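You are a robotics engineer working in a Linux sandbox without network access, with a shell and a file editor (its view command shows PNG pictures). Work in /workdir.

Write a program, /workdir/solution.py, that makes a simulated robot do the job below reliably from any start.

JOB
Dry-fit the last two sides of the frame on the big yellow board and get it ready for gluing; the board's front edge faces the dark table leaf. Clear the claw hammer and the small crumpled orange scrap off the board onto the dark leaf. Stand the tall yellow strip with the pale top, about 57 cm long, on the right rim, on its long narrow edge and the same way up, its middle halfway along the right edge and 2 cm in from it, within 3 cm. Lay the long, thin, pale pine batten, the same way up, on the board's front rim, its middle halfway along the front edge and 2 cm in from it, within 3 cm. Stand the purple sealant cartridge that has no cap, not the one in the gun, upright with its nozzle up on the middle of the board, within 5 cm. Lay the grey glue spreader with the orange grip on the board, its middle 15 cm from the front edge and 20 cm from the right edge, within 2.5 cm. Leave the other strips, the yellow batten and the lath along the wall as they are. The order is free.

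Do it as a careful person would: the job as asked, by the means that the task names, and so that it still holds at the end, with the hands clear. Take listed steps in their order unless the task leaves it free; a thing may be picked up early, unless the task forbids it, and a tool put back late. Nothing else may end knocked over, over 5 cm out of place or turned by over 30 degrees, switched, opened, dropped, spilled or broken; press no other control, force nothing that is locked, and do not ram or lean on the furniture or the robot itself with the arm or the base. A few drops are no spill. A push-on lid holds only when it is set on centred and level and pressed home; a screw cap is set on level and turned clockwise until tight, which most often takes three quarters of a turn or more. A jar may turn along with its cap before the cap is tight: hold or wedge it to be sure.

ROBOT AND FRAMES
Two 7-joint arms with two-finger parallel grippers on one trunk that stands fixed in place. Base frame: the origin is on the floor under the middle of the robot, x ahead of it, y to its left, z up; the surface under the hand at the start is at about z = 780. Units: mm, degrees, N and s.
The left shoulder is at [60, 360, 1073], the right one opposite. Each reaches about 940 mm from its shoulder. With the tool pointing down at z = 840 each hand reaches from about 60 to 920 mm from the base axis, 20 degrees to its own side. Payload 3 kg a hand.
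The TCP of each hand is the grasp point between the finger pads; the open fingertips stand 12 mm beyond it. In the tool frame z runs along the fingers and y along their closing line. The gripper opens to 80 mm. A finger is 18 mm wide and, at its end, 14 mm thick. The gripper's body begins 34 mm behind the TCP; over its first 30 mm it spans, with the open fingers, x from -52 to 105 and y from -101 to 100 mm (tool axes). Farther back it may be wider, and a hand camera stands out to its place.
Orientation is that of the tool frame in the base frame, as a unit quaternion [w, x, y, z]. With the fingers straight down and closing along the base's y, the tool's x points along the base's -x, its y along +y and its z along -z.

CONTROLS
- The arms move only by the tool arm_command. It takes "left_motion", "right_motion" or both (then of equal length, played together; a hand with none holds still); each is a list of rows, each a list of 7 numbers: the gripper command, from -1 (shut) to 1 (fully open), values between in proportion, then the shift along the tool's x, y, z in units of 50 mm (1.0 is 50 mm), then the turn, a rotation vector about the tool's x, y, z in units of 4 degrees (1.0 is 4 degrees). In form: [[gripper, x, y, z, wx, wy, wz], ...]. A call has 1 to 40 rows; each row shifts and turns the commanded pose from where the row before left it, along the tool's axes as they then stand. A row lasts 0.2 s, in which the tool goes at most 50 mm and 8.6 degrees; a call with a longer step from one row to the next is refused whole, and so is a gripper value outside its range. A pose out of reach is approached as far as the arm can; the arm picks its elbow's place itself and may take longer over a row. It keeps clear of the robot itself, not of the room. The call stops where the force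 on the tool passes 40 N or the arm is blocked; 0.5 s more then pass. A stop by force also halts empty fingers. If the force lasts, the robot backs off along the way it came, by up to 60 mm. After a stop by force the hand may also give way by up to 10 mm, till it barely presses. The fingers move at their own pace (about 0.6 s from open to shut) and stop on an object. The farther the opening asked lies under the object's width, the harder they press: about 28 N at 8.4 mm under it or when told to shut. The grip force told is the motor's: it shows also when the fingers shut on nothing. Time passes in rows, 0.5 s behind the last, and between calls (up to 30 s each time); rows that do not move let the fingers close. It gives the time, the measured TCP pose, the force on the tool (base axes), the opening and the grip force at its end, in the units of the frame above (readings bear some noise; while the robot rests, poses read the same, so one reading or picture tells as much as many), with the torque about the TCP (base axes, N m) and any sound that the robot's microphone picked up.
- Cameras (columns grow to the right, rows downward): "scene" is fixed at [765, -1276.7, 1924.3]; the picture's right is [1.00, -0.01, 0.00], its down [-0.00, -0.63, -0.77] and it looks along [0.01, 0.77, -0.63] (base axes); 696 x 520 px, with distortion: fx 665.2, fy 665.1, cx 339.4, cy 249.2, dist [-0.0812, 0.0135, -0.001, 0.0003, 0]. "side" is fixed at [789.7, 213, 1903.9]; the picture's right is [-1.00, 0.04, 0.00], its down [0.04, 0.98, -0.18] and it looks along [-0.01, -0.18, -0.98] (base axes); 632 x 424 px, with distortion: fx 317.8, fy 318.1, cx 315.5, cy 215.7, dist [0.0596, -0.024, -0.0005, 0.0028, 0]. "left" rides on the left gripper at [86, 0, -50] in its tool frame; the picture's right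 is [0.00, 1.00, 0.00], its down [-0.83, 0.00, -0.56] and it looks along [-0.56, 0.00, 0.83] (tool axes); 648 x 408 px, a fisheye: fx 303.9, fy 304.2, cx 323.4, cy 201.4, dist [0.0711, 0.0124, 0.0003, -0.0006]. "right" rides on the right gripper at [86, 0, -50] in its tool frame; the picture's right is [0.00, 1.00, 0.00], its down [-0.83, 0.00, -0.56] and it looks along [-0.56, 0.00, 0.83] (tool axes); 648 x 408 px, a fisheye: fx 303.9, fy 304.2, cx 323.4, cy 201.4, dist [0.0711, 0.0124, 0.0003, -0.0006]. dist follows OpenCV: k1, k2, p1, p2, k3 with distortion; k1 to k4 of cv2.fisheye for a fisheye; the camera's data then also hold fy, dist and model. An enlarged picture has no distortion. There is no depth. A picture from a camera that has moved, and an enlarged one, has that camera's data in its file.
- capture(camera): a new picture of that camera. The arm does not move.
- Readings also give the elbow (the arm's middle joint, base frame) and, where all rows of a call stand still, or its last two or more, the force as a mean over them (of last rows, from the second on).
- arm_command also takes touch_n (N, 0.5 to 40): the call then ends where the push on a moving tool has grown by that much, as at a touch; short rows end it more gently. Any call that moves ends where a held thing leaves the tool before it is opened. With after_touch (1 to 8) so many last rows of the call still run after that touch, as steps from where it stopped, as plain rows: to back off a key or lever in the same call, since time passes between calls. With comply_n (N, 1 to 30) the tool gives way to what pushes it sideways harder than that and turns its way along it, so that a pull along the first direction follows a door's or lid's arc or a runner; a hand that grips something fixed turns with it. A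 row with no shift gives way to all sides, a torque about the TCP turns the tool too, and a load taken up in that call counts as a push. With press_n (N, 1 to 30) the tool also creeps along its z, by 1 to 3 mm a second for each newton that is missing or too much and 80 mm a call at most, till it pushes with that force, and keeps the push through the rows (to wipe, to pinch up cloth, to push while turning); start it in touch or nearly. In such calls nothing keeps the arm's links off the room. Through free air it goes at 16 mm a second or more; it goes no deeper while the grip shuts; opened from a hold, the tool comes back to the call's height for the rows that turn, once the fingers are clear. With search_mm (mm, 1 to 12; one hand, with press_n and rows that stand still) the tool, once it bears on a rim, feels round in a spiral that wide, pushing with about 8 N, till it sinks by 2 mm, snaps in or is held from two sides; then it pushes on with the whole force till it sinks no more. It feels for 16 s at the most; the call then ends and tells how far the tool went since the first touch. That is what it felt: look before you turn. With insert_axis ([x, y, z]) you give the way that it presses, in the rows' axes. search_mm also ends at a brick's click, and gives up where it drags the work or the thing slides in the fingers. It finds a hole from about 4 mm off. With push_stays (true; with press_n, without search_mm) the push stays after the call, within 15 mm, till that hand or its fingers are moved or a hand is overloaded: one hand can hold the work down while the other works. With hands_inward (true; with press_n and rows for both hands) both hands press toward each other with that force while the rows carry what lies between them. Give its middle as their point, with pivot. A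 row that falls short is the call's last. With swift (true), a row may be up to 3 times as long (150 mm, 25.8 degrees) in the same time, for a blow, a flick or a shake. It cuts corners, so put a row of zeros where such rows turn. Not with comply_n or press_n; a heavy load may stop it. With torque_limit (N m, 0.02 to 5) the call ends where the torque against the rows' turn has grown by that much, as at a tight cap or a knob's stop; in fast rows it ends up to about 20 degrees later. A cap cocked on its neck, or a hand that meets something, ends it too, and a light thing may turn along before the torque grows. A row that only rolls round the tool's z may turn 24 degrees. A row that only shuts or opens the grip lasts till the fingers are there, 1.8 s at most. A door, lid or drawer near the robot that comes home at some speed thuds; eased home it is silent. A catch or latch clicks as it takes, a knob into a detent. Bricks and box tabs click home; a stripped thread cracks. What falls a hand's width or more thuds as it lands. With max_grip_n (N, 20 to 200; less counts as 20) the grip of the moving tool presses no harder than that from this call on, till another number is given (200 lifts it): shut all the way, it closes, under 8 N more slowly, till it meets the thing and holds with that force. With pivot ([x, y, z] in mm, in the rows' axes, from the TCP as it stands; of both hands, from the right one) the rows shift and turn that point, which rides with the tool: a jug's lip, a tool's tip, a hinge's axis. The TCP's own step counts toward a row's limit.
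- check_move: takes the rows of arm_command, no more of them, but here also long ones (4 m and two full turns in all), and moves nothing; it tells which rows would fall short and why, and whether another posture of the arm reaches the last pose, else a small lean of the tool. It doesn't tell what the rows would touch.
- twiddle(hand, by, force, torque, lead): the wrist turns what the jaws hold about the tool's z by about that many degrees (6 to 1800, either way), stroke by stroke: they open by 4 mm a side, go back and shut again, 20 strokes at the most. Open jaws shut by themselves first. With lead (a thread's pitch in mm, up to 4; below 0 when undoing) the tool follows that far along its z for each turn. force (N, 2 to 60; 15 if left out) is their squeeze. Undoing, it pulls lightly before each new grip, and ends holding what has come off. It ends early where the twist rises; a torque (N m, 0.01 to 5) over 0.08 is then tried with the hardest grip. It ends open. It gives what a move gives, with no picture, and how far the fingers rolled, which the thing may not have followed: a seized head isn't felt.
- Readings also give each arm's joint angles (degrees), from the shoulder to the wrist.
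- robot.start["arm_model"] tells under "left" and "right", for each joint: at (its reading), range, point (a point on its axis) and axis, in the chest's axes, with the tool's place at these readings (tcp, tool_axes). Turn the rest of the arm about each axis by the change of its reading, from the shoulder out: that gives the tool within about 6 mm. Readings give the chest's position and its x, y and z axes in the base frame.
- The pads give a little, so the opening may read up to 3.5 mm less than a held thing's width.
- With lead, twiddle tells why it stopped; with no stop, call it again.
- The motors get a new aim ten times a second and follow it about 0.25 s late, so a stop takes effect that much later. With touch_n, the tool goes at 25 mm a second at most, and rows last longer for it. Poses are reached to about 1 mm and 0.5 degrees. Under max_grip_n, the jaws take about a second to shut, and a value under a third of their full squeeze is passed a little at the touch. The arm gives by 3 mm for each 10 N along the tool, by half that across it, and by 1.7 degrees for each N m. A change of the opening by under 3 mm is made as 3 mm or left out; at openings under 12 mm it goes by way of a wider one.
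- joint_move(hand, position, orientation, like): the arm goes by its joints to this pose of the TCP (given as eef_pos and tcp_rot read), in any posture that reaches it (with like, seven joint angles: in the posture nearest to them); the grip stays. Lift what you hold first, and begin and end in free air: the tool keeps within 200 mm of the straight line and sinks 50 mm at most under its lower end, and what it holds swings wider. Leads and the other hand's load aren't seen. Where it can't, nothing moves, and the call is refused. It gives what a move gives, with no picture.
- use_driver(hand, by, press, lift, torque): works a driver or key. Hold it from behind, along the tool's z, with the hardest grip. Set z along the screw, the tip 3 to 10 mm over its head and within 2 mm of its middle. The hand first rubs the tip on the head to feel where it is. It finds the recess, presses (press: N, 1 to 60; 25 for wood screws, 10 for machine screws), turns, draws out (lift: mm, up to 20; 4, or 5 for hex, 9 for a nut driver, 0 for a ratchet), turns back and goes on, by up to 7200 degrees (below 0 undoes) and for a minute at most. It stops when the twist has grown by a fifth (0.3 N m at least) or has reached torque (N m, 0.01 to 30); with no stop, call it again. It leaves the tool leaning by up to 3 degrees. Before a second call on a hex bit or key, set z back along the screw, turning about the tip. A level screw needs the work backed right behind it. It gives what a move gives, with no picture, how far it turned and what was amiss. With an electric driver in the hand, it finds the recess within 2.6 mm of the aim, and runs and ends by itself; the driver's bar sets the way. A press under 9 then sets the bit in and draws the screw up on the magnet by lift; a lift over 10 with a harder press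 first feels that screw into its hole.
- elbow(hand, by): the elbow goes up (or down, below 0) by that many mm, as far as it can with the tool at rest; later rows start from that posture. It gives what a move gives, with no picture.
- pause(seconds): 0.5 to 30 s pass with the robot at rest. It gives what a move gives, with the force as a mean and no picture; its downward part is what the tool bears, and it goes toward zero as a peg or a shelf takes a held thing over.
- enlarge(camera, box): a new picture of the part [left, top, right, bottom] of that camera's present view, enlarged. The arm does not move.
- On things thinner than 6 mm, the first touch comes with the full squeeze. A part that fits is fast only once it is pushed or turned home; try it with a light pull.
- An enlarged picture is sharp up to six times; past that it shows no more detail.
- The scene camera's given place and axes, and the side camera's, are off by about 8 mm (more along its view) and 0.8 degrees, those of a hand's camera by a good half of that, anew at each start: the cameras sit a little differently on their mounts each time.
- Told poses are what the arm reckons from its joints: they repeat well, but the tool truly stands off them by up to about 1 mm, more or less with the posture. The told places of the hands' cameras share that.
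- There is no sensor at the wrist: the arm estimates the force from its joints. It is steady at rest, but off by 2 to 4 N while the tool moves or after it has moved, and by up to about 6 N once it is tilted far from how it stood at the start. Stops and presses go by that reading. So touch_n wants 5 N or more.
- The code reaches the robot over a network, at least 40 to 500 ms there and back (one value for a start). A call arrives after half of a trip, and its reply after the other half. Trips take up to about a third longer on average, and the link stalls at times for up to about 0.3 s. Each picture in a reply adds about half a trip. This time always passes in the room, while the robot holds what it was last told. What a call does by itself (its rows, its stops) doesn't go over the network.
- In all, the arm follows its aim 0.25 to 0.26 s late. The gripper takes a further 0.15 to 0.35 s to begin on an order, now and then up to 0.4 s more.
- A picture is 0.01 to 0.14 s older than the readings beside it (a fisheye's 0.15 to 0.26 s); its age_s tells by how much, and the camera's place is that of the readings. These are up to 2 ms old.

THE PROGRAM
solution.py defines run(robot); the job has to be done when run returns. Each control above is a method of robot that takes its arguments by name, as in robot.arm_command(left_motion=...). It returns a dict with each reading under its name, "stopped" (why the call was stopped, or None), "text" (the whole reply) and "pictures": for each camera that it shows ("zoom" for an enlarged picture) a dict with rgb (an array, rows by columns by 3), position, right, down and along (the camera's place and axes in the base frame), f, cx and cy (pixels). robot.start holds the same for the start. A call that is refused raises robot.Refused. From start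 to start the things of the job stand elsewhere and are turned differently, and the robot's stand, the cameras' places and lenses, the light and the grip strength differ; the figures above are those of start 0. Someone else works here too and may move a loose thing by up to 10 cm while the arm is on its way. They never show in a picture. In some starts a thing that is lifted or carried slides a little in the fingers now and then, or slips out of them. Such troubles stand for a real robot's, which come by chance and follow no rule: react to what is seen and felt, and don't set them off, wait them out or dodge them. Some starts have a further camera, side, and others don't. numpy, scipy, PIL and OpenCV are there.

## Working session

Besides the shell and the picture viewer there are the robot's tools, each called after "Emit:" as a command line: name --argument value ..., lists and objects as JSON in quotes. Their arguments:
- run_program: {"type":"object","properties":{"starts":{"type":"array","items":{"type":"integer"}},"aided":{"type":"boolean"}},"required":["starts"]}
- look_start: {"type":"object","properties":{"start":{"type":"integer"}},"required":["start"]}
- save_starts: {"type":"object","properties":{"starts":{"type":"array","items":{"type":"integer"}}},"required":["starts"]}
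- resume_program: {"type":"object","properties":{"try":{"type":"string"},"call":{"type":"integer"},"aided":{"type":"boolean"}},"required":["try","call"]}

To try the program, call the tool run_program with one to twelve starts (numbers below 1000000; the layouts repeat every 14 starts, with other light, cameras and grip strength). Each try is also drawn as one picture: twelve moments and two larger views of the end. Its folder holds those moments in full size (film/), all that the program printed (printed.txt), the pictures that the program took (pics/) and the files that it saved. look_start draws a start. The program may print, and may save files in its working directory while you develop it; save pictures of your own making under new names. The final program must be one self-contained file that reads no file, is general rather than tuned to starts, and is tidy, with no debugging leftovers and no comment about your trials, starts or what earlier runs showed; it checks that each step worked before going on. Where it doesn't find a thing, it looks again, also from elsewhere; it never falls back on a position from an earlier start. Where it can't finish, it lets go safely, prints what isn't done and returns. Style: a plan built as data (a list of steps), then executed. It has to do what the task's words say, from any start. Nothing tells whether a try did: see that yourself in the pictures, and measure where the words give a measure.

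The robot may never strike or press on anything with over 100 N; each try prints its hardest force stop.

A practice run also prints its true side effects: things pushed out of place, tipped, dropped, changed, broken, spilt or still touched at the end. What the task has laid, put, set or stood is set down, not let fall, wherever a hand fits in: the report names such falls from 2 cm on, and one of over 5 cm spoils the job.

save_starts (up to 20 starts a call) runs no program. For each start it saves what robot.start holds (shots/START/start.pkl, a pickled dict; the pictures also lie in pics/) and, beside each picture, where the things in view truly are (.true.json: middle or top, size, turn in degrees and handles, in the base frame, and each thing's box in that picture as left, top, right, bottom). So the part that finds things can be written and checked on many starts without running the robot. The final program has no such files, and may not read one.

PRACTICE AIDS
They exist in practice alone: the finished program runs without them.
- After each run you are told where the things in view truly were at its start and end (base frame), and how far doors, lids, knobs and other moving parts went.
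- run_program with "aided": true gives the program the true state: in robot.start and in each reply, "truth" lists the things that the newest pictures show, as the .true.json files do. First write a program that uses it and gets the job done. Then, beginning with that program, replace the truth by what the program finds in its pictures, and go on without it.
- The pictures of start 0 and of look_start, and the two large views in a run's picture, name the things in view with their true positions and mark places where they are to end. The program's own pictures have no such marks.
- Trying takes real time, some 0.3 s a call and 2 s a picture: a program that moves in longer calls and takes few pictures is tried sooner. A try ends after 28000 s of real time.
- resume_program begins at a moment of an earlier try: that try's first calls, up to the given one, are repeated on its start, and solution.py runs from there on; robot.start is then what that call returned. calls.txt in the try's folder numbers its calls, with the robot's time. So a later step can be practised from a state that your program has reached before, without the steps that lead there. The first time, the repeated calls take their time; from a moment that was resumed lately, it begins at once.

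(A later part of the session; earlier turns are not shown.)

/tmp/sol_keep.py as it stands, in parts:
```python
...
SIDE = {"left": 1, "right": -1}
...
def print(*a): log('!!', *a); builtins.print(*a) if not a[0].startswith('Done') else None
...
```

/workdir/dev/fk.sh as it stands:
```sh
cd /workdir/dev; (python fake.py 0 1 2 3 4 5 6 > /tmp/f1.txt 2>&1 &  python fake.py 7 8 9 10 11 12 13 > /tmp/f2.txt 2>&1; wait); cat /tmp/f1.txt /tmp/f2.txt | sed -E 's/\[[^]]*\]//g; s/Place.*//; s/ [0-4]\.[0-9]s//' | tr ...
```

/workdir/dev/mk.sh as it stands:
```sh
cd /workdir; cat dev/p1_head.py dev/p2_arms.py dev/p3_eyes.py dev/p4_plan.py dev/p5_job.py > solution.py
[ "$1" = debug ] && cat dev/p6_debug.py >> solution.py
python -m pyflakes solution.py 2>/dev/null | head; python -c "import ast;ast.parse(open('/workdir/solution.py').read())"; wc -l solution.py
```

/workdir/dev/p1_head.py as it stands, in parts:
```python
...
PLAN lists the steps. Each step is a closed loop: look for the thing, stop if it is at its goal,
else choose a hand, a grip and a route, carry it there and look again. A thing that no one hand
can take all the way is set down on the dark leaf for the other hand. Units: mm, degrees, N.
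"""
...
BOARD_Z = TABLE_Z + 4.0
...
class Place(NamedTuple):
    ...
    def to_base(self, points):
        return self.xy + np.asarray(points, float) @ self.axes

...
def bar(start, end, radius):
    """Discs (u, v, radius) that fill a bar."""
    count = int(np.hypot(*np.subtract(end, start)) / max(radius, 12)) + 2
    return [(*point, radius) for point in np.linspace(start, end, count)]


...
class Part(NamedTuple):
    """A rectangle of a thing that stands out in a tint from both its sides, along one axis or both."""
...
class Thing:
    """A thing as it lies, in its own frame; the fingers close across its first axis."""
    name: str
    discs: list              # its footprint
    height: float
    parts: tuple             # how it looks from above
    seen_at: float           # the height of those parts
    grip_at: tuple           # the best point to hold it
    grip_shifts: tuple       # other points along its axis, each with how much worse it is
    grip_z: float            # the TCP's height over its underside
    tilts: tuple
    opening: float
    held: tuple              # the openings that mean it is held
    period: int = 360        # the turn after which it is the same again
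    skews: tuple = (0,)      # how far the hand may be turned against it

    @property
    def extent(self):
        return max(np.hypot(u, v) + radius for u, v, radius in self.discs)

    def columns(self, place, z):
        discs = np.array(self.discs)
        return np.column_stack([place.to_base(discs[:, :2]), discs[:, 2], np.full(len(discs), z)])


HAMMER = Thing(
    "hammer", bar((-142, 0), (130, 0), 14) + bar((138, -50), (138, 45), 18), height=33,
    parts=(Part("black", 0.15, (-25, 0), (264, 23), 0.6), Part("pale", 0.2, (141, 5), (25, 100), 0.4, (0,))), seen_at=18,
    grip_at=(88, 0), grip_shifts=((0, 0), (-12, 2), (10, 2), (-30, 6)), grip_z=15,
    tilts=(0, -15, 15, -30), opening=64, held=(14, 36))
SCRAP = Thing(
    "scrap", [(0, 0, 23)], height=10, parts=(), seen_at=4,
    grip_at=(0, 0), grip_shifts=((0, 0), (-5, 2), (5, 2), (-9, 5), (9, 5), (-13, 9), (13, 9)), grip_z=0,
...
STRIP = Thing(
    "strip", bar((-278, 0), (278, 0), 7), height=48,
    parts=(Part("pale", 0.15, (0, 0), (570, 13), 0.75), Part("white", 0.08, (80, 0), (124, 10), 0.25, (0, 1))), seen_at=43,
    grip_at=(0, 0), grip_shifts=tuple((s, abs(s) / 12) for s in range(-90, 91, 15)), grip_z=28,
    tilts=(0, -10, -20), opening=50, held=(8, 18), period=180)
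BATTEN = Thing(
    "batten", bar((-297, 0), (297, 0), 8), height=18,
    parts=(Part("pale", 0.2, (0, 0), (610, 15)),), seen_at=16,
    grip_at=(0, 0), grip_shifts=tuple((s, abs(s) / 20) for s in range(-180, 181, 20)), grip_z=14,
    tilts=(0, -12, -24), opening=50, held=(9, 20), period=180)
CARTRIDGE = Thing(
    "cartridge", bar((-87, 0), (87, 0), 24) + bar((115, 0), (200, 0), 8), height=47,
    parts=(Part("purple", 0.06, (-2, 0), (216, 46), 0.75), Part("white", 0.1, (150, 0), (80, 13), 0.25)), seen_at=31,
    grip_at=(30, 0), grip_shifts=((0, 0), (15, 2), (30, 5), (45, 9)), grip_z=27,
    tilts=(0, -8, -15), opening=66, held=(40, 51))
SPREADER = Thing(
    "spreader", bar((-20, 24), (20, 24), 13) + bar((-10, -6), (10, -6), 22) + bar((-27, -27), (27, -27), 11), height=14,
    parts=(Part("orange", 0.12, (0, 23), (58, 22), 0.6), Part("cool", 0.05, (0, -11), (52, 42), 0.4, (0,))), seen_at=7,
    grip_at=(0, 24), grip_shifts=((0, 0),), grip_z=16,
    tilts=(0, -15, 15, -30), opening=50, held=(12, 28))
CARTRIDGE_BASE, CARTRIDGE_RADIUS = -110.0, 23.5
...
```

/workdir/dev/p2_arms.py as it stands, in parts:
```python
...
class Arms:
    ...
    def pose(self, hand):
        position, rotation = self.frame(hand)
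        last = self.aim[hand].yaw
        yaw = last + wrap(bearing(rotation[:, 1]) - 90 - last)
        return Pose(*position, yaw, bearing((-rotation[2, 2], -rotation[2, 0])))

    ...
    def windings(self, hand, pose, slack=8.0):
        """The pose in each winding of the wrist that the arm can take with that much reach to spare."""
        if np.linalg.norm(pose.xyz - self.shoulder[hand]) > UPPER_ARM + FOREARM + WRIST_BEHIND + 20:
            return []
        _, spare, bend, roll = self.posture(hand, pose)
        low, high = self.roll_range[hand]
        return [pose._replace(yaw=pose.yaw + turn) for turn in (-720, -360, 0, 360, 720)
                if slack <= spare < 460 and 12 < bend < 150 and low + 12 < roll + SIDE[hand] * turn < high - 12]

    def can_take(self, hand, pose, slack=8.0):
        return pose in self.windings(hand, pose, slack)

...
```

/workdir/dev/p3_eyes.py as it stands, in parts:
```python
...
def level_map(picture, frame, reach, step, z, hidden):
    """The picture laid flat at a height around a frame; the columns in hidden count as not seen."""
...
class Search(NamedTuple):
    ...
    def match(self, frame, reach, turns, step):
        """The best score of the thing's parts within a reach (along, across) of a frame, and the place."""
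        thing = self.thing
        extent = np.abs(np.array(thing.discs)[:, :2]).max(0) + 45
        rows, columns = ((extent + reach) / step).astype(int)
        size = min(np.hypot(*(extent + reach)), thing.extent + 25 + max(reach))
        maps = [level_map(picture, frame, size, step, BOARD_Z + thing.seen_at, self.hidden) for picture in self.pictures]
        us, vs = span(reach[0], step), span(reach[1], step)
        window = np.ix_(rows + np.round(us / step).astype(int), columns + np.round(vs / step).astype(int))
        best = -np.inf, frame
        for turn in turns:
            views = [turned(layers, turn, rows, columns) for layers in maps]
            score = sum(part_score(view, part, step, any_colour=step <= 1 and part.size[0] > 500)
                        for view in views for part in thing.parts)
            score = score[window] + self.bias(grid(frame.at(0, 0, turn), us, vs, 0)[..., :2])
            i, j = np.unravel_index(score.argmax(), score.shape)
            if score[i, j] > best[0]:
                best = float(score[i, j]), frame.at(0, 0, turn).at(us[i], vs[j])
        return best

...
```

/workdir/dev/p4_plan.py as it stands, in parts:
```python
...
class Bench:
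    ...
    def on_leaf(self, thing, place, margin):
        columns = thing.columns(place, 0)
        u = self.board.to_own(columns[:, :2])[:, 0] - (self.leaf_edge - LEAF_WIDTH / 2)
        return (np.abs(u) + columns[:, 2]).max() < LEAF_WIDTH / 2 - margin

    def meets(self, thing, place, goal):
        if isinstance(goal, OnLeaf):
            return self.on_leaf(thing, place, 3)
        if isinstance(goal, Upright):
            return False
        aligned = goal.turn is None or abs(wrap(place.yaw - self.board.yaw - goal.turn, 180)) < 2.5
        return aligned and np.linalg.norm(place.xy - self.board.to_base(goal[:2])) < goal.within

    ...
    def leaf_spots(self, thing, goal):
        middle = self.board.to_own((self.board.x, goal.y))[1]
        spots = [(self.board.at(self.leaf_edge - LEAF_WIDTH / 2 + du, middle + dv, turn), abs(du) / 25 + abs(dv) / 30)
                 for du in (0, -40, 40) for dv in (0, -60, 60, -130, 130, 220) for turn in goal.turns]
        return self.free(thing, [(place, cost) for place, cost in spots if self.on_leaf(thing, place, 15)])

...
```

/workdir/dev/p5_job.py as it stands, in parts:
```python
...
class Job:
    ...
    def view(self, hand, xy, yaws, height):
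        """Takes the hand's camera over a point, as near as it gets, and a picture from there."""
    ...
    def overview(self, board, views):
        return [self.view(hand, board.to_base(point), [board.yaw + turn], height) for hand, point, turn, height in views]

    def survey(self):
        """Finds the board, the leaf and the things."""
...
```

```bash
cd /workdir; python - <<'E'
import re
p='dev/p2_arms.py'; s=open(p).read()
old=s[s.index("        low, high = self.roll_range[hand]\n        return [pose._replace"):s.index("    def can_take")]
new='''        low, high = self.roll_range[hand]
        turns = [360 * (count - round(pose.yaw / 360)) for count in (-1, 0, 1)]
        return [pose._replace(yaw=pose.yaw + turn) for turn in turns
                if slack <= spare < 460 and 12 < bend < 150 and low + 12 < roll + SIDE[hand] * turn < high - 12]

'''
s=s.replace(old,new); open(p,'w').write(s)
p='dev/p4_plan.py'; s=open(p).read()
s=s.replace("return self.on_leaf(thing, place, 3)","return self.on_leaf(thing, place, 0)")
s=s.replace("for du in (0, -40, 40) for dv","for du in (0, -25, 25) for dv")
s=s.replace("if self.on_leaf(thing, place, 15)])","if self.on_leaf(thing, place, 25)])")
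open(p,'w').write(s)
E
grep -n "hammer" runs/019_start122/log.txt | cut -c1-150; sh dev/mk.sh debug; time sh dev/fk.sh
```

```text
4:  find hammer [2, 3, 4, 5] l 1.22 [-84, -95, -129.1] 
8:clear the hammer onto the leaf 32.2
9:  find hammer [6] r 0.57 [-86, -96, -128.5] off [2, -1, 0.6]
10:  still hammer 7 0.51 [-1, -2, -1.5] 
15:  find hammer [8] l 0.23 [-493, 259, -93.6] off [1, -10, -3.6]
79:clear the hammer onto the leaf 526.7
80:  find hammer [34] l 0.30 [-492, 258, -94.2] off [1, 1, -0.6]
85:  still hammer 35 0.31 [-7, 1, 2.0] 
99:  find hammer [36] l 0.35 [-487, 320, -90.1] off [0, -4, -0.1]
123:clear the hammer onto the leaf 664.5
124:  find hammer [44] l 0.31 [-469, 320, -89.5] off [0, 18, 0.6]
131:!! Done: clear the hammer onto the leaf.
1360 solution.py

0: | ham 1.7 R 3 10 o87  | car 1.0 R 2 40 o30 | strip 2.9 L 2 10 o30 | scrap 6.8 L 3 10 o0 | batten 5.1 R 2 10 o80 | strip relay 2.1 L 2 10 o15 | strip 1.0 R 2 10 o0 | spr 4.3 R 3 40 o24 | car 0.3 L 8 40 o30
1: | ham 1.7 R 3 10 o87  | car 1.0 R 2 40 o30 | strip 6.6 L 2 10 o74 | scrap relay 21.1 L 2 10 o8 36.5s | scrap 2.4 L 3 10 o0 | batten 7.1 R 2 10 o120 | spr 0.2 L 2 14 o24 | strip relay 7.8 L 2 10 o75 | strip 4.7 R 2 10 o45 | spr 2.2 L 2 40 o24 | car 0.8 L 8 40 o30
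2: | ham 0.8 R 3 10 o87  | car 1.0 R 2 40 o30 | strip 2.8 L 2 10 o30 | scrap 4.5 L 2 10 o0 | batten 6.1 L 2 10 o39 | strip relay 10.1 L 2 10 o15 | strip 1.9 R 2 10 o0 | spr 1.4 L 4 40 o24 | car 0.9 L 9 40 o30
3: | ham 0.8 R 3 10 o87  | car 2.0 R 2 40 o30 | strip 0.4 L 2 10 o0 | scrap 3.6 L 3 10 o0 | batten 4.1 R 2 10 o59 | strip relay 1.3 L 2 10 o0 | strip 0.7 R 2 10 o0 | spr 4.7 R 2 40 o24 | car 0.6 L 9 40 o30
4: | ham 1.7 R 3 10 o87  | car 1.0 R 2 40 o30 | strip 0.4 L 2 10 o0 | scrap 4.0 L 3 10 o0 | batten 3.1 R 2 10 o39 | strip relay 0.8 L 2 10 o0 8.0s | strip 0.9 R 2 10 o0 | spr 0.8 L 4 40 o24 | car 0.8 L 8 40 o30
5: | ham 0.7 R 3 10 o87  | car 1.0 R 2 40 o30 | strip 1.9 L 2 10 o15 | scrap 5.9 L 2 10 o0 | batten 6.1 R 2 10 o100 | strip relay 3.0 L 2 10 o15 | strip 1.5 R 2 10 o0 | spr 4.0 L 2 40 o23 | car 0.4 L 8 40 o30
6: | ham 0.8 R 3 10 o87  | car 1.0 R 2 40 o30 | strip 2.9 L 2 10 o30 | scrap 4.5 L 2 10 o0 | batten 6.1 L 2 10 o39 | spr 9.4 L 2 14 o24 | strip relay 4.1 L 2 10 o30 | strip 2.2 R 2 10 o0 | spr 1.3 L 4 40 o24 | car 0.9 L 9 40 o30
7: | ham 2.5 L 3 10 o87  | car 1.0 R 3 14 o30 | strip 8.5 L 2 10 o89 | scrap 14.3 L 2 10 o0 | batten 9.1 R 2 10 o159 | strip relay 9.0 L 2 10 o90 | strip 7.1 R 2 10 o75 | spr 0.1 L 3 40 o23 | car 0.6 L 9 40 o30
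8: | ham 0.8 R 3 10 o87  | car 1.0 R 2 40 o30 | strip 1.8 L 2 10 o15 | scrap 5.8 L 2 10 o0 | batten 6.1 R 2 10 o100 | strip relay 2.4 L 2 10 o15 | strip 3.5 R 2 10 o30 | spr 3.2 L 3 40 o24 | car 0.4 L 8 40 o30
9: | ham 0.8 R 3 10 o87  | car 1.0 R 2 40 o30 | strip 0.4 L 2 10 o0 | scrap 3.6 L 3 10 o0 | batten 4.1 R 2 10 o59 | strip relay 1.1 L 2 10 o0 | strip 0.8 R 2 10 o0 | spr 1.0 L 4 40 o23 7.3s | car 0.8 L 8 40 o30
10: | ham 1.8 R 3 36 o87  | car 1.0 R 2 40 o30 | strip 0.4 L 2 10 o0 | scrap 4.0 L 3 10 o0 | batten 3.1 R 2 10 o39 | strip relay 0.7 L 2 10 o0 | strip 1.0 R 2 10 o0 | spr 0.1 L 2 40 o23 | car 0.3 L 8 40 o30
11: | ham 0.8 R 3 10 o87  | car 2.0 R 2 40 o30 | strip 0.3 L 2 10 o0 | scrap 3.3 L 2 10 o0 | batten 2.9 L 2 10 o39 | strip relay 1.8 L 2 10 o0 | strip 0.7 R 2 10 o0 | spr 0.4 R 2 40 o24 | car 0.6 L 9 40 o30
12: | ham 3.6 L 3 10 o87  | car None | strip 3.2 L 2 10 o30 | scrap 4.5 L 2 10 o0 | batten 6.1 L 2 10 o39 | car 1.6 R 3 14 o30 | strip relay 4.1 L 2 10 o30 | strip 2.3 R 2 10 o15 | spr 2.1 L 2 40 o23 | car 2.6 L 9 79 o30 18.4s
13: | ham 1.8 R 3 10 o87  | car 1.0 R 2 40 o30 | strip 2.9 L 2 10 o30 | scrap 6.8 L 3 10 o0 | batten 5.1 R 2 10 o80 | strip relay 2.1 L 2 10 o15 | strip 1.0 R 2 10 o0 | spr 0.3 L 3 40 o24 | car 0.5 L 8 40 o30
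real	2m4.606s
user	3m59.597s
sys	0m0.209s
```

```bash
cd /workdir/dev; cat fake.py; python fake.py 12 | cut -c1-200
```

```text
# kinematic stand-in for the robot, to try the planner off line
import sys, time; sys.path.insert(0,'/workdir/dev')
from truth import *
exec(open('/workdir/dev/p1_head.py').read()+open('/workdir/dev/p2_arms.py').read()+open('/workdir/dev/p3_aided.py').read()+open('/workdir/dev/p4_plan.py').read())
print = builtins.print
def setup(s):
    class R:
        start=start(s); Refused=KeyError
        def check_move(self,**k): 
            n=len(list(k.values())[0]); 
            if n>40: print('TOO MANY ROWS',n)
            return {'text':'ok'}
    R.start['truth']=list(truth(s).values())
    r=R(); A=Arms(r); E=Eyes(r); b=Bench(A,E.rough_board(),-315.)
    for th in (HAMMER, STRIP, BATTEN, CARTRIDGE, SPREADER, SCRAP): b.places[th]=E.find(th,[],b)
    return b
if __name__=='__main__':
  for s in map(int,sys.argv[1:]):
    b=setup(s); print('start',s,b.board)
    todo=PLAN[:-5]
    while todo:
        st=todo[0]; way=[] if b.meets(st.thing,b.places[st.thing],st.goal) else [o for o in b.in_the_way(st.thing,st.goal) if not b.on_leaf(o,b.places[o],3)]
        if way: st=Step('room',way[0],OnLeaf(b.places[way[0]].y,ANY_TURN))
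        else: todo=todo[1:]
        for i in range(3):
            if b.meets(st.thing,b.places[st.thing],st.goal): break
            t=time.time(); c=b.choose(st.thing,st.goal); relay=c and not c.upright and not b.meets(st.thing,c.target,st.goal)
            I=lambda p:np.round(p).astype(int).tolist()
            print('  ',st.thing.name,'relay' if relay else '',c and (round(float(c.cost),1),c.hand,I(c.pick),len(c.route),int(c.route[0].z-c.pick.z),I(c.put), 'off',int(np.linalg.norm(c.pick.xyz[:2]-b.places[st.thing].xy))),'%.1fs'%(time.time()-t))
            if not c: break
            b.places[st.thing]=c.target; b.arms.aim[c.hand]=c.put
            if c.upright: break
start 12 Place(x=822.0, y=261.0, yaw=0.0)
   hammer  (3.6, 'left', [682, 95, 799, 51, -15], 3, 10, [378, 508, 795, -90, -15], 'off', 87) 0.8s
   cartridge relay (0.0, 'right', [767, -170, 807, -4, 0], 2, 3, [682, -164, 807, -4, 0], 'off', 85) 0.0s
   cartridge  None 2.5s
   strip  (3.2, 'left', [819, 310, 812, -4, 0], 2, 10, [826, 514, 812, -30, 0], 'off', 30) 0.1s
   scrap  (4.5, 'left', [895, 260, 800, -160, -25], 2, 10, [378, 690, 796, -90, -25], 'off', 0) 0.3s
   batten  (6.1, 'left', [822, 31, 800, -157, -24], 2, 10, [582, 221, 800, -90, -24], 'off', 39) 0.1s
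   cartridge  (1.6, 'right', [738, -168, 807, -4, 0], 3, 14, [388, -144, 807, -60, 0], 'off', 30) 0.2s
   strip relay (4.1, 'left', [826, 514, 812, -30, 0], 2, 10, [748, -5, 812, -150, 0], 'off', 30) 2.4s
   strip  (2.3, 'right', [709, -28, 812, 30, 0], 2, 10, [807, -116, 812, 0, 0], 'off', 15) 0.1s
   spreader  (2.1, 'left', [438, -46, 796, -184, 15], 2, 40, [710, 36, 800, -180, 15], 'off', 23) 3.0s
   cartridge  (2.6, 'left', [388, -144, 807, -240, 0], 9, 79, [820, 264, 924, -52, 90], 'off', 30) 15.5s
```

```bash
cd /workdir; sed -i 's/for du in (0, -25, 25) for dv/for du in (0, -25, 25, -50, 50) for dv/' dev/p4_plan.py; sh dev/mk.sh debug; cd dev; python fake.py 12 | cut -c1-200; cd ..; awk 'length>120{print FILENAME": "FNR": "length}' dev/p[1-5]_{head,arms,eyes,plan,job}.py 2>/dev/null
```

```text
1360 solution.py
start 12 Place(x=822.0, y=261.0, yaw=0.0)
   hammer  (3.6, 'left', [682, 95, 799, 51, -15], 3, 10, [378, 508, 795, -90, -15], 'off', 87) 1.0s
   cartridge relay (0.0, 'right', [767, -170, 807, -4, 0], 2, 3, [682, -164, 807, -4, 0], 'off', 85) 0.0s
   cartridge  (3.0, 'right', [738, -168, 807, -4, 0], 2, 40, [328, 70, 807, 90, 0], 'off', 30) 2.2s
   strip  (3.2, 'left', [819, 310, 812, -4, 0], 2, 10, [826, 514, 812, -30, 0], 'off', 30) 0.1s
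   scrap  (4.5, 'left', [895, 260, 800, -160, -25], 2, 10, [378, 690, 796, -90, -25], 'off', 0) 0.6s
   batten  (6.1, 'left', [822, 31, 800, -157, -24], 2, 10, [582, 221, 800, -90, -24], 'off', 39) 0.1s
   strip relay (4.1, 'left', [826, 514, 812, -30, 0], 2, 10, [748, -5, 812, -150, 0], 'off', 30) 3.3s
   strip  (2.2, 'right', [722, -20, 812, 210, -10], 2, 10, [822, -116, 812, 180, -10], 'off', 0) 0.2s
   spreader  (0.1, 'right', [438, -46, 796, 176, 0], 2, 40, [710, 36, 800, 180, 0], 'off', 23) 3.7s
   cartridge  (0.7, 'left', [328, 70, 807, -90, 0], 9, 40, [820, 264, 924, -52, 90], 'off', 30) 3.2s
dev/p1_head.py: 167: 121
dev/p1_head.py: 177: 123
dev/p3_eyes.py: 200: 121
dev/p5_job.py: 38: 121
```

```bash
cd /workdir; python - <<'E'
def sub(p, a, b):
    s=open(p).read(); assert s.count(a)==1,(p,a,s.count(a)); open(p,'w').write(s.replace(a,b))
h='dev/p1_head.py'
sub(h,'''    "hammer", bar((-142, 0), (130, 0), 14) + bar((138, -50), (138, 45), 18), height=33,
    parts=(Part("black", 0.15, (-25, 0), (264, 23), 0.6), Part("pale", 0.2, (141, 5), (25, 100), 0.4, (0,))), seen_at=18,
''','''    "hammer", bar((-142, 0), (130, 0), 14) + bar((138, -50), (138, 45), 18), height=33, seen_at=18,
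    parts=(Part("black", 0.15, (-25, 0), (264, 23), 0.6), Part("pale", 0.2, (141, 5), (25, 100), 0.4, (0,))),
''')
sub(h,'''[(0, 0, 23)], height=10, parts=(), seen_at=4,''','''[(0, 0, 23)], height=10, seen_at=4, parts=(),''')
sub(h,'''height=48,
    parts=(Part("pale", 0.15, (0, 0), (570, 13), 0.75), Part("white", 0.08, (80, 0), (124, 10), 0.25, (0, 1))), seen_at=43,
''','''height=48, seen_at=43,
    parts=(Part("pale", 0.15, (0, 0), (570, 13), 0.75), Part("white", 0.08, (80, 0), (124, 10), 0.25, (0, 1))),
''')
sub(h,'''height=18,
    parts=(Part("pale", 0.2, (0, 0), (610, 15)),), seen_at=16,
''','''height=18, seen_at=16,
    parts=(Part("pale", 0.2, (0, 0), (610, 15)),),
''')
sub(h,'''height=47,
    parts=(Part("purple", 0.06, (-2, 0), (216, 46), 0.75), Part("white", 0.1, (150, 0), (80, 13), 0.25)), seen_at=31,
''','''height=47, seen_at=31,
    parts=(Part("purple", 0.06, (-2, 0), (216, 46), 0.75), Part("white", 0.1, (150, 0), (80, 13), 0.25)),
''')
sub(h,'''bar((-27, -27), (27, -27), 11), height=14,
    parts=(Part("orange", 0.12, (0, 23), (58, 22), 0.6), Part("cool", 0.05, (0, -11), (52, 42), 0.4, (0,))), seen_at=7,
''','''bar((-27, -27), (27, -27), 11),
    height=14, seen_at=7,
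    parts=(Part("orange", 0.12, (0, 23), (58, 22), 0.6), Part("cool", 0.05, (0, -11), (52, 42), 0.4, (0,))),
''')
sub(h,'''    parts: tuple             # how it looks from above
    seen_at: float           # the height of those parts
''','''    seen_at: float           # the height of its parts
    parts: tuple             # how it looks from above
''')
sub(h,'''A thing that no one hand
can take all the way is set down on the dark leaf for the other hand. Units: mm, degrees, N.''','''A thing that no one hand
can take all the way is set down between the arms and gripped anew. Units: mm, degrees, N.''')
sub('dev/p3_eyes.py','''        maps = [level_map(picture, frame, size, step, BOARD_Z + thing.seen_at, self.hidden) for picture in self.pictures]
''','''        maps = [level_map(picture, frame, size, step, BOARD_Z + thing.seen_at, self.hidden)
                for picture in self.pictures]
''')
sub('dev/p5_job.py','''        return [self.view(hand, board.to_base(point), [board.yaw + turn], height) for hand, point, turn, height in views]
''','''        return [self.view(hand, board.to_base(point), [board.yaw + turn], height)
                for hand, point, turn, height in views]
''')
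E
sh dev/mk.sh; awk 'length>120{print FNR": "length}' solution.py; python - <<'E'
import ast,re,collections
s=open('/workdir/solution.py').read(); t=ast.parse(s)
names=set()
for n in ast.walk(t):
    if isinstance(n,(ast.FunctionDef,ast.ClassDef)): names.add(n.name)
    if isinstance(n,ast.Name) and isinstance(n.ctx,ast.Store): names.add(n.id)
    if isinstance(n,ast.Attribute) and isinstance(n.ctx,ast.Store): names.add(n.attr)
    if isinstance(n,ast.alias): names.add(n.name)
    if isinstance(n,ast.arg): names.add(n.arg)
c=collections.Counter(re.findall(r'\w+',s))
print([n for n in names if c[n]<2])
# per function unused locals/args
for f in ast.walk(t):
    if isinstance(f,ast.FunctionDef):
        st={n.id for n in ast.walk(f) if isinstance(n,ast.Name) and isinstance(n.ctx,ast.Store)}|{a.arg for a in f.args.args}
        ld={n.id for n in ast.walk(f) if isinstance(n,ast.Name) and isinstance(n.ctx,ast.Load)}
        u=st-ld-{'_'}
        if u: print(f.name,u)
E
sh dev/mk.sh debug
```

```text
1262 solution.py
['run', 'numpy']
search {'self'}
standing {'self'}
1363 solution.py
```

Emit:
run_program --starts '[140,141,142,143,144,145,147,148,149,150,152,153]'

```text
start 140: the program ran to its end; ended at 585 s after 235 calls; force stops 0; side effects: none; picture: runs/022_start140/film.png
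truly, at the start (base frame, mm): claw hammer middle [733.0, 67.0, 798.0], turned -129.0 degrees; dark table leaf top [379.0, 200.0, 780.0], turned -90.0 degrees; creased film scrap middle [895.0, 160.0, 789.0], its own corners [[875.0, 173.0, 784.0], [888.0, 137.0, 784.0], [915.0, 147.0, 784.0], [902.0, 183.0, 784.0]], 82% lying open; yellow frame strip middle [849.0, 208.0, 810.0], turned 176.0 degrees; right rim strip on the yellow board top [822.0, -218.0, 784.0], turned -90.0 degrees; thin pine batten middle [859.0, -53.0, 797.0], turned -157.0 degrees; front rim on the yellow board top [583.0, 160.0, 784.0], turned -90.0 degrees; sealant cartridge middle [805.0, -273.0, 803.0], turned -94.0 degrees; yellow board top [823.0, 160.0, 784.0], turned -90.0 degrees; plastic glue spreader middle [463.0, -222.0, 787.0], turned -95.0 degrees; red nozzle cap middle [566.0, -424.0, 808.0], turned -180.0 degrees; washer middle [825.0, -385.0, 827.0], turned -90.0 degrees; washer middle [849.0, -355.0, 827.0], turned -90.0 degrees; nut middle [835.0, -430.0, 830.0], turned -70.0 degrees; desk stand drawer middle [850.0, -402.0, 798.0], slid to 0.0 (shut 0.0, open 100.0); wing nut middle [868.0, -446.0, 836.0], turned -30.0 degrees
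truly, at the end (base frame, mm): claw hammer middle [374.0, 360.0, 794.0], turned -90.0 degrees; dark table leaf top [379.0, 200.0, 780.0], turned -90.0 degrees; creased film scrap middle [404.0, 691.0, 786.0], its own corners [[401.0, 676.0, 781.0], [408.0, 677.0, 780.0], [407.0, 705.0, 780.0], [401.0, 704.0, 780.0]], 19% lying open; yellow frame strip middle [822.0, -215.0, 804.0], turned 0.0 degrees; right rim strip on the yellow board top [822.0, -218.0, 784.0], turned -90.0 degrees; thin pine batten middle [582.0, 170.0, 791.0], turned -90.0 degrees; front rim on the yellow board top [583.0, 160.0, 784.0], turned -90.0 degrees; sealant cartridge middle [824.0, 159.0, 941.0], turned 45.0 degrees; yellow board top [823.0, 160.0, 784.0], turned -90.0 degrees; plastic glue spreader middle [712.0, -42.0, 791.0], turned -60.0 degrees; gun trigger middle [501.0, -750.0, 800.0], turned to -0.0 degrees (shut 0.0, open 26.0); caulking gun middle [517.0, -668.0, 802.0], turned 90.0 degrees; loaded sealant cartridge middle [567.0, -576.0, 808.0], turned -180.0 degrees; gun push rod middle [567.0, -800.0, 809.0], slid to 0.0 (shut -40.0, open 150.0); gun release tab middle [582.0, -808.0, 811.0], turned to -0.0 degrees (shut 0.0, open 18.0); short chipboard strip middle [653.0, 573.0, 808.0], turned 180.0 degrees
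truly, parts that move: desk stand drawer slides from 0 (shut) to 100 (open) mm: 0 at the start, 0 to 0 on the way, 0 at the end; gun trigger turns from 0 (shut) to 26 (open) degrees: -0 at the start, -0 to -0 on the way, -0 at the end; gun push rod slides from -40 (shut) to 150 (open) mm: 0 at the start, 0 to 0 on the way, 0 at the end; gun release tab turns from 0 (shut) to 18 (open) degrees: -0 at the start, -0 to -0 on the way, -0 at the end; left clip handle turns from 0 (shut) to 142 (open) degrees: 0 at the start, 0 to 0 on the way, 0 at the end; right clip handle turns from 0 (shut) to 142 (open) degrees: 0 at the start, 0 to 0 on the way, 0 at the end
Trying again to lay the spreader on the board: the right hand did not arrive (stopped in row 30 (right hand): the held thing left the tool; the commanded pose is now the measured one).

start 141: the program ran to its end; ended at 698 s after 238 calls; force stops 0; side effects: none; picture: runs/022_start141/film.png
truly, at the start (base frame, mm): claw hammer middle [783.0, 67.0, 798.0], turned -129.0 degrees; dark table leaf top [429.0, 200.0, 780.0], turned -90.0 degrees; creased film scrap middle [945.0, 160.0, 789.0], its own corners [[925.0, 173.0, 784.0], [938.0, 137.0, 784.0], [965.0, 147.0, 784.0], [952.0, 183.0, 784.0]], 82% lying open; yellow frame strip middle [899.0, 208.0, 810.0], turned 176.0 degrees; right rim strip on the yellow board top [872.0, -218.0, 784.0], turned -90.0 degrees; thin pine batten middle [909.0, -53.0, 797.0], turned -157.0 degrees; front rim on the yellow board top [633.0, 161.0, 784.0], turned -90.0 degrees; sealant cartridge middle [855.0, -273.0, 803.0], turned -94.0 degrees; yellow board top [872.0, 161.0, 784.0], turned -90.0 degrees; plastic glue spreader middle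 [554.0, -191.0, 787.0], turned -165.0 degrees; red nozzle cap middle [616.0, -424.0, 808.0], turned -180.0 degrees; washer middle [875.0, -385.0, 827.0], turned -90.0 degrees; loaded sealant cartridge middle [617.0, -575.0, 808.0], turned -180.0 degrees; washer middle [899.0, -355.0, 827.0], turned -90.0 degrees; nut middle [885.0, -430.0, 830.0], turned -70.0 degrees; desk stand drawer middle [900.0, -402.0, 798.0], slid to 0.0 (shut 0.0, open 100.0)
truly, at the end (base frame, mm): claw hammer middle [426.0, 422.0, 794.0], turned -90.0 degrees; dark table leaf top [429.0, 200.0, 780.0], turned -90.0 degrees; creased film scrap middle [431.0, 698.0, 785.0], its own corners [[426.0, 678.0, 789.0], [433.0, 689.0, 780.0], [439.0, 715.0, 780.0], [423.0, 700.0, 780.0]], 26% lying open; yellow frame strip middle [872.0, -215.0, 804.0], turned 0.0 degrees; right rim strip on the yellow board top [873.0, -218.0, 784.0], turned -90.0 degrees; thin pine batten middle [635.0, 162.0, 791.0], turned -90.0 degrees; front rim on the yellow board top [633.0, 161.0, 784.0], turned -90.0 degrees; sealant cartridge middle [875.0, 160.0, 941.0], turned 46.0 degrees; yellow board top [873.0, 161.0, 784.0], turned -90.0 degrees; plastic glue spreader middle [760.0, -42.0, 791.0], turned 60.0 degrees; gun trigger middle [551.0, -750.0, 800.0], turned to -0.0 degrees (shut 0.0, open 26.0); caulking gun middle [567.0, -668.0, 802.0], turned 90.0 degrees; loaded sealant cartridge middle [617.0, -575.0, 808.0], turned -180.0 degrees; gun push rod middle [617.0, -800.0, 809.0], slid to 0.0 (shut -40.0, open 150.0); gun release tab middle [632.0, -807.0, 811.0], turned to -0.0 degrees (shut 0.0, open 18.0); short chipboard strip middle [703.0, 573.0, 808.0], turned 180.0 degrees
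truly, parts that move: desk stand drawer slides from 0 (shut) to 100 (open) mm: 0 at the start, 0 to 0 on the way, 0 at the end; gun trigger turns from 0 (shut) to 26 (open) degrees: -0 at the start, -0 to -0 on the way, -0 at the end; gun push rod slides from -40 (shut) to 150 (open) mm: 0 at the start, 0 to 0 on the way, 0 at the end; gun release tab turns from 0 (shut) to 18 (open) degrees: -0 at the start, -0 to -0 on the way, -0 at the end; left clip handle turns from 0 (shut) to 142 (open) degrees: 0 at the start, 0 to 0 on the way, 0 at the end; right clip handle turns from 0 (shut) to 142 (open) degrees: 0 at the start, 0 to 0 on the way, 0 at the end; cartridge piston slides from 0 (shut) to 107 (open) mm: 0 at the start, 0 to 0 on the way, 0 at the end

start 142: the program ran to its end; ended at 592 s after 216 calls; force stops 0; side effects: none; picture: runs/022_start142/film.png
truly, at the start (base frame, mm): claw hammer middle [733.0, 167.0, 798.0], turned -129.0 degrees; dark table leaf top [378.0, 300.0, 780.0], turned -90.0 degrees; creased film scrap middle [895.0, 260.0, 789.0], its own corners [[875.0, 273.0, 784.0], [888.0, 237.0, 784.0], [915.0, 247.0, 784.0], [902.0, 283.0, 784.0]], 82% lying open; yellow frame strip middle [849.0, 308.0, 810.0], turned 176.0 degrees; right rim strip on the yellow board top [822.0, -118.0, 784.0], turned -90.0 degrees; thin pine batten middle [859.0, 47.0, 797.0], turned -157.0 degrees; front rim on the yellow board top [583.0, 261.0, 784.0], turned -90.0 degrees; sealant cartridge middle [805.0, -173.0, 803.0], turned -94.0 degrees; yellow board top [822.0, 261.0, 784.0], turned -90.0 degrees; plastic glue spreader middle [477.0, -219.0, 787.0], turned -90.0 degrees; red nozzle cap middle [566.0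, -324.0, 808.0], turned -180.0 degrees; washer middle [825.0, -285.0, 827.0], turned -90.0 degrees; washer middle [849.0, -255.0, 827.0], turned -90.0 degrees; nut middle [835.0, -330.0, 830.0], turned -70.0 degrees; desk stand drawer middle [850.0, -302.0, 798.0], slid to 0.0 (shut 0.0, open 100.0); wing nut middle [868.0, -346.0, 836.0], turned -30.0 degrees
truly, at the end (base frame, mm): claw hammer middle [377.0, 419.0, 794.0], turned -90.0 degrees; dark table leaf top [378.0, 300.0, 780.0], turned -90.0 degrees; creased film scrap middle [382.0, 688.0, 786.0], its own corners [[378.0, 674.0, 780.0], [388.0, 675.0, 781.0], [386.0, 702.0, 780.0], [378.0, 701.0, 781.0]], 23% lying open; yellow frame strip middle [825.0, -115.0, 804.0], turned 0.0 degrees; right rim strip on the yellow board top [823.0, -118.0, 784.0], turned -90.0 degrees; thin pine batten middle [584.0, 261.0, 791.0], turned -90.0 degrees; front rim on the yellow board top [583.0, 261.0, 784.0], turned -90.0 degrees; sealant cartridge middle [826.0, 260.0, 941.0], turned 53.0 degrees; yellow board top [823.0, 261.0, 784.0], turned -90.0 degrees; plastic glue spreader middle [714.0, 60.0, 791.0], turned 180.0 degrees; gun trigger middle [501.0, -650.0, 800.0], turned to -0.0 degrees (shut 0.0, open 26.0); caulking gun middle [517.0, -568.0, 802.0], turned 90.0 degrees; gun push rod middle [567.0, -700.0, 809.0], slid to 0.0 (shut -40.0, open 150.0); gun release tab middle [582.0, -707.0, 811.0], turned to -0.0 degrees (shut 0.0, open 18.0); loaded sealant cartridge middle [567.0, -475.0, 808.0], turned -180.0 degrees; short chipboard strip middle [653.0, 673.0, 808.0], turned 180.0 degrees
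truly, parts that move: desk stand drawer slides from 0 (shut) to 100 (open) mm: 0 at the start, 0 to 0 on the way, 0 at the end; gun trigger turns from 0 (shut) to 26 (open) degrees: -0 at the start, -0 to -0 on the way, -0 at the end; gun push rod slides from -40 (shut) to 150 (open) mm: 0 at the start, 0 to 0 on the way, 0 at the end; gun release tab turns from 0 (shut) to 18 (open) degrees: -0 at the start, -0 to -0 on the way, -0 at the end; left clip handle turns from 0 (shut) to 142 (open) degrees: 0 at the start, 0 to 0 on the way, 0 at the end; right clip handle turns from 0 (shut) to 142 (open) degrees: 0 at the start, 0 to 0 on the way, 0 at the end; first started nail slides from 0 (shut) to 21 (open) mm: 0 at the start, 0 to 0 on the way, 0 at the end

start 143: the program ran to its end; ended at 638 s after 222 calls; force stops 0; side effects: none; picture: runs/022_start143/film.png
truly, at the start (base frame, mm): claw hammer middle [683.0, 117.0, 798.0], turned -129.0 degrees; dark table leaf top [329.0, 250.0, 780.0], turned -90.0 degrees; creased film scrap middle [845.0, 210.0, 789.0], its own corners [[825.0, 223.0, 784.0], [839.0, 187.0, 784.0], [865.0, 197.0, 784.0], [852.0, 233.0, 784.0]], 82% lying open; yellow frame strip middle [799.0, 258.0, 810.0], turned 176.0 degrees; right rim strip on the yellow board top [772.0, -168.0, 784.0], turned -90.0 degrees; thin pine batten middle [809.0, -3.0, 797.0], turned -157.0 degrees; front rim on the yellow board top [533.0, 210.0, 784.0], turned -90.0 degrees; sealant cartridge middle [755.0, -223.0, 803.0], turned -94.0 degrees; yellow board top [773.0, 210.0, 784.0], turned -90.0 degrees; plastic glue spreader middle [410.0, -108.0, 787.0], turned -114.0 degrees; red nozzle cap middle [516.0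, -374.0, 808.0], turned -180.0 degrees; washer middle [775.0, -335.0, 827.0], turned -90.0 degrees; washer middle [799.0, -305.0, 827.0], turned -90.0 degrees; short chipboard strip middle [603.0, 623.0, 808.0], turned 180.0 degrees; nut middle [785.0, -380.0, 830.0], turned -70.0 degrees; yellow board middle [773.0, 210.0, 782.0], turned -90.0 degrees
truly, at the end (base frame, mm): claw hammer middle [330.0, 423.0, 794.0], turned -91.0 degrees; dark table leaf top [329.0, 250.0, 780.0], turned -90.0 degrees; creased film scrap middle [335.0, 690.0, 786.0], its own corners [[340.0, 676.0, 780.0], [344.0, 680.0, 780.0], [328.0, 703.0, 780.0], [325.0, 698.0, 781.0]], 19% lying open; yellow frame strip middle [768.0, -168.0, 804.0], turned 0.0 degrees; right rim strip on the yellow board top [772.0, -168.0, 784.0], turned -90.0 degrees; thin pine batten middle [536.0, 208.0, 791.0], turned -90.0 degrees; front rim on the yellow board top [533.0, 210.0, 784.0], turned -90.0 degrees; sealant cartridge middle [775.0, 211.0, 942.0], turned 48.0 degrees; yellow board top [773.0, 210.0, 784.0], turned -90.0 degrees; plastic glue spreader middle [661.0, 12.0, 791.0], turned -119.0 degrees; gun trigger middle [451.0, -700.0, 800.0], turned to -0.0 degrees (shut 0.0, open 26.0); caulking gun middle [467.0, -618.0, 802.0], turned 90.0 degrees; loaded sealant cartridge middle [517.0, -526.0, 808.0], turned -180.0 degrees; gun push rod middle [517.0, -750.0, 809.0], slid to 0.0 (shut -40.0, open 150.0); gun release tab middle [532.0, -758.0, 811.0], turned to -0.0 degrees (shut 0.0, open 18.0); short chipboard strip middle [603.0, 623.0, 808.0], turned 180.0 degrees
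truly, parts that move: gun trigger turns from 0 (shut) to 26 (open) degrees: -0 at the start, -0 to -0 on the way, -0 at the end; gun push rod slides from -40 (shut) to 150 (open) mm: 0 at the start, 0 to 0 on the way, 0 at the end; gun release tab turns from 0 (shut) to 18 (open) degrees: -0 at the start, -0 to -0 on the way, -0 at the end; desk stand drawer slides from 0 (shut) to 100 (open) mm: 0 at the start, 0 to 0 on the way, 0 at the end; left clip handle turns from 0 (shut) to 142 (open) degrees: 0 at the start, 0 to 0 on the way, 0 at the end; right clip handle turns from 0 (shut) to 142 (open) degrees: 0 at the start, 0 to 0 on the way, 0 at the end

start 144: the program ran to its end; ended at 613 s after 227 calls; force stops 0; side effects: none; picture: runs/022_start144/film.png
truly, at the start (base frame, mm): claw hammer middle [683.0, 67.0, 798.0], turned -129.0 degrees; dark table leaf top [328.0, 200.0, 780.0], turned -90.0 degrees; creased film scrap middle [845.0, 160.0, 789.0], its own corners [[825.0, 173.0, 784.0], [838.0, 137.0, 784.0], [865.0, 147.0, 784.0], [852.0, 183.0, 784.0]], 82% lying open; yellow frame strip middle [799.0, 208.0, 810.0], turned 176.0 degrees; right rim strip on the yellow board top [772.0, -218.0, 784.0], turned -90.0 degrees; thin pine batten middle [809.0, -53.0, 797.0], turned -157.0 degrees; front rim on the yellow board top [533.0, 161.0, 784.0], turned -90.0 degrees; sealant cartridge middle [755.0, -273.0, 803.0], turned -94.0 degrees; yellow board top [772.0, 161.0, 784.0], turned -90.0 degrees; plastic glue spreader middle [454.0, -293.0, 787.0], turned 128.0 degrees; red nozzle cap middle [516.0, -424.0, 808.0], turned -180.0 degrees; washer middle [775.0, -385.0, 827.0], turned -90.0 degrees; washer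 middle [799.0, -355.0, 827.0], turned -90.0 degrees; nut middle [785.0, -430.0, 830.0], turned -70.0 degrees; yellow board middle [772.0, 161.0, 782.0], turned -90.0 degrees; desk stand drawer middle [800.0, -402.0, 798.0], slid to 0.0 (shut 0.0, open 100.0)
truly, at the end (base frame, mm): claw hammer middle [299.0, 421.0, 794.0], turned -90.0 degrees; dark table leaf top [328.0, 200.0, 780.0], turned -90.0 degrees; creased film scrap middle [330.0, 688.0, 786.0], its own corners [[345.0, 684.0, 780.0], [342.0, 693.0, 781.0], [314.0, 690.0, 780.0], [318.0, 685.0, 780.0]], 16% lying open; yellow frame strip middle [771.0, -216.0, 804.0], turned 0.0 degrees; right rim strip on the yellow board top [772.0, -218.0, 784.0], turned -90.0 degrees; thin pine batten middle [534.0, 163.0, 791.0], turned -90.0 degrees; front rim on the yellow board top [533.0, 161.0, 784.0], turned -90.0 degrees; sealant cartridge middle [773.0, 162.0, 941.0], turned 45.0 degrees; yellow board top [772.0, 161.0, 784.0], turned -90.0 degrees; plastic glue spreader middle [662.0, -39.0, 791.0], turned 120.0 degrees; caulking gun middle [467.0, -668.0, 802.0], turned 90.0 degrees; gun trigger middle [451.0, -750.0, 800.0], turned to -0.0 degrees (shut 0.0, open 26.0); loaded sealant cartridge middle [517.0, -575.0, 808.0], turned -180.0 degrees; gun push rod middle [517.0, -800.0, 809.0], slid to 0.0 (shut -40.0, open 150.0); gun release tab middle [532.0, -807.0, 811.0], turned to -0.0 degrees (shut 0.0, open 18.0); short chipboard strip middle [603.0, 573.0, 808.0], turned 180.0 degrees
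truly, parts that move: desk stand drawer slides from 0 (shut) to 100 (open) mm: 0 at the start, 0 to 0 on the way, 0 at the end; gun trigger turns from 0 (shut) to 26 (open) degrees: -0 at the start, -0 to -0 on the way, -0 at the end; gun push rod slides from -40 (shut) to 150 (open) mm: 0 at the start, 0 to 0 on the way, 0 at the end; gun release tab turns from 0 (shut) to 18 (open) degrees: -0 at the start, -0 to -0 on the way, -0 at the end; left clip handle turns from 0 (shut) to 142 (open) degrees: 0 at the start, 0 to 0 on the way, 0 at the end; right clip handle turns from 0 (shut) to 142 (open) degrees: 0 at the start, 0 to 0 on the way, 0 at the end
Trying again to lay the spreader on the board: the fingers missed the spreader.

start 145: the program ran to its end; ended at 592 s after 218 calls; force stops 0; side effects: none; picture: runs/022_start145/film.png
truly, at the start (base frame, mm): claw hammer middle [733.0, 117.0, 798.0], turned -129.0 degrees; dark table leaf top [379.0, 250.0, 780.0], turned -90.0 degrees; creased film scrap middle [895.0, 210.0, 789.0], its own corners [[875.0, 223.0, 784.0], [889.0, 187.0, 784.0], [915.0, 197.0, 784.0], [902.0, 233.0, 784.0]], 82% lying open; yellow frame strip middle [849.0, 258.0, 810.0], turned 176.0 degrees; right rim strip on the yellow board top [822.0, -168.0, 784.0], turned -90.0 degrees; thin pine batten middle [859.0, -3.0, 797.0], turned -157.0 degrees; front rim on the yellow board top [583.0, 210.0, 784.0], turned -90.0 degrees; sealant cartridge middle [805.0, -223.0, 803.0], turned -94.0 degrees; yellow board top [823.0, 210.0, 784.0], turned -90.0 degrees; plastic glue spreader middle [457.0, -128.0, 787.0], turned 80.0 degrees; red nozzle cap middle [566.0, -374.0, 808.0], turned -180.0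 degrees; washer middle [825.0, -335.0, 827.0], turned -90.0 degrees; washer middle [849.0, -305.0, 827.0], turned -90.0 degrees; nut middle [835.0, -380.0, 830.0], turned -70.0 degrees; short chipboard strip middle [653.0, 623.0, 808.0], turned 180.0 degrees; desk stand drawer middle [850.0, -352.0, 798.0], slid to 0.0 (shut 0.0, open 100.0)
truly, at the end (base frame, mm): claw hammer middle [378.0, 424.0, 794.0], turned -90.0 degrees; dark table leaf top [379.0, 250.0, 780.0], turned -90.0 degrees; creased film scrap middle [385.0, 691.0, 786.0], its own corners [[382.0, 677.0, 780.0], [389.0, 678.0, 780.0], [385.0, 706.0, 780.0], [381.0, 704.0, 780.0]], 17% lying open; yellow frame strip middle [822.0, -166.0, 804.0], turned -1.0 degrees; right rim strip on the yellow board top [822.0, -168.0, 784.0], turned -90.0 degrees; thin pine batten middle [584.0, 211.0, 791.0], turned -90.0 degrees; front rim on the yellow board top [583.0, 210.0, 784.0], turned -90.0 degrees; sealant cartridge middle [825.0, 208.0, 941.0], turned 49.0 degrees; yellow board top [823.0, 210.0, 784.0], turned -90.0 degrees; plastic glue spreader middle [711.0, 12.0, 791.0], turned 90.0 degrees; gun trigger middle [501.0, -700.0, 800.0], turned to -0.0 degrees (shut 0.0, open 26.0); caulking gun middle [517.0, -618.0, 802.0], turned 90.0 degrees; loaded sealant cartridge middle [567.0, -526.0, 808.0], turned -180.0 degrees; gun push rod middle [567.0, -750.0, 809.0], slid to 0.0 (shut -40.0, open 150.0); gun release tab middle [582.0, -758.0, 811.0], turned to -0.0 degrees (shut 0.0, open 18.0); short chipboard strip middle [653.0, 623.0, 808.0], turned 180.0 degrees
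truly, parts that move: desk stand drawer slides from 0 (shut) to 100 (open) mm: 0 at the start, 0 to 0 on the way, 0 at the end; gun trigger turns from 0 (shut) to 26 (open) degrees: -0 at the start, -0 to -0 on the way, -0 at the end; gun push rod slides from -40 (shut) to 150 (open) mm: 0 at the start, 0 to 0 on the way, 0 at the end; gun release tab turns from 0 (shut) to 18 (open) degrees: -0 at the start, -0 to -0 on the way, -0 at the end; left clip handle turns from 0 (shut) to 142 (open) degrees: 0 at the start, 0 to 0 on the way, 0 at the end; right clip handle turns from 0 (shut) to 142 (open) degrees: 0 at the start, 0 to 0 on the way, 0 at the end

start 147: the program ran to its end; ended at 608 s after 216 calls; force stops 0; side effects: none; picture: runs/022_start147/film.png
truly, at the start (base frame, mm): claw hammer middle [783.0, 167.0, 798.0], turned -129.0 degrees; dark table leaf top [429.0, 300.0, 780.0], turned -90.0 degrees; creased film scrap middle [945.0, 260.0, 789.0], its own corners [[925.0, 273.0, 784.0], [939.0, 237.0, 784.0], [965.0, 247.0, 784.0], [952.0, 283.0, 784.0]], 82% lying open; yellow frame strip middle [899.0, 308.0, 810.0], turned 176.0 degrees; right rim strip on the yellow board top [872.0, -118.0, 784.0], turned -90.0 degrees; thin pine batten middle [909.0, 47.0, 797.0], turned -157.0 degrees; front rim on the yellow board top [633.0, 260.0, 784.0], turned -90.0 degrees; sealant cartridge middle [855.0, -173.0, 803.0], turned -94.0 degrees; yellow board top [873.0, 260.0, 784.0], turned -90.0 degrees; plastic glue spreader middle [493.0, -313.0, 787.0], turned 67.0 degrees; red nozzle cap middle [616.0, -324.0, 808.0], turned -180.0 degrees; loaded sealant cartridge middle [617.0, -476.0, 808.0], turned -180.0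 degrees; washer middle [875.0, -285.0, 827.0], turned -90.0 degrees; washer middle [899.0, -255.0, 827.0], turned -90.0 degrees; nut middle [885.0, -330.0, 830.0], turned -70.0 degrees
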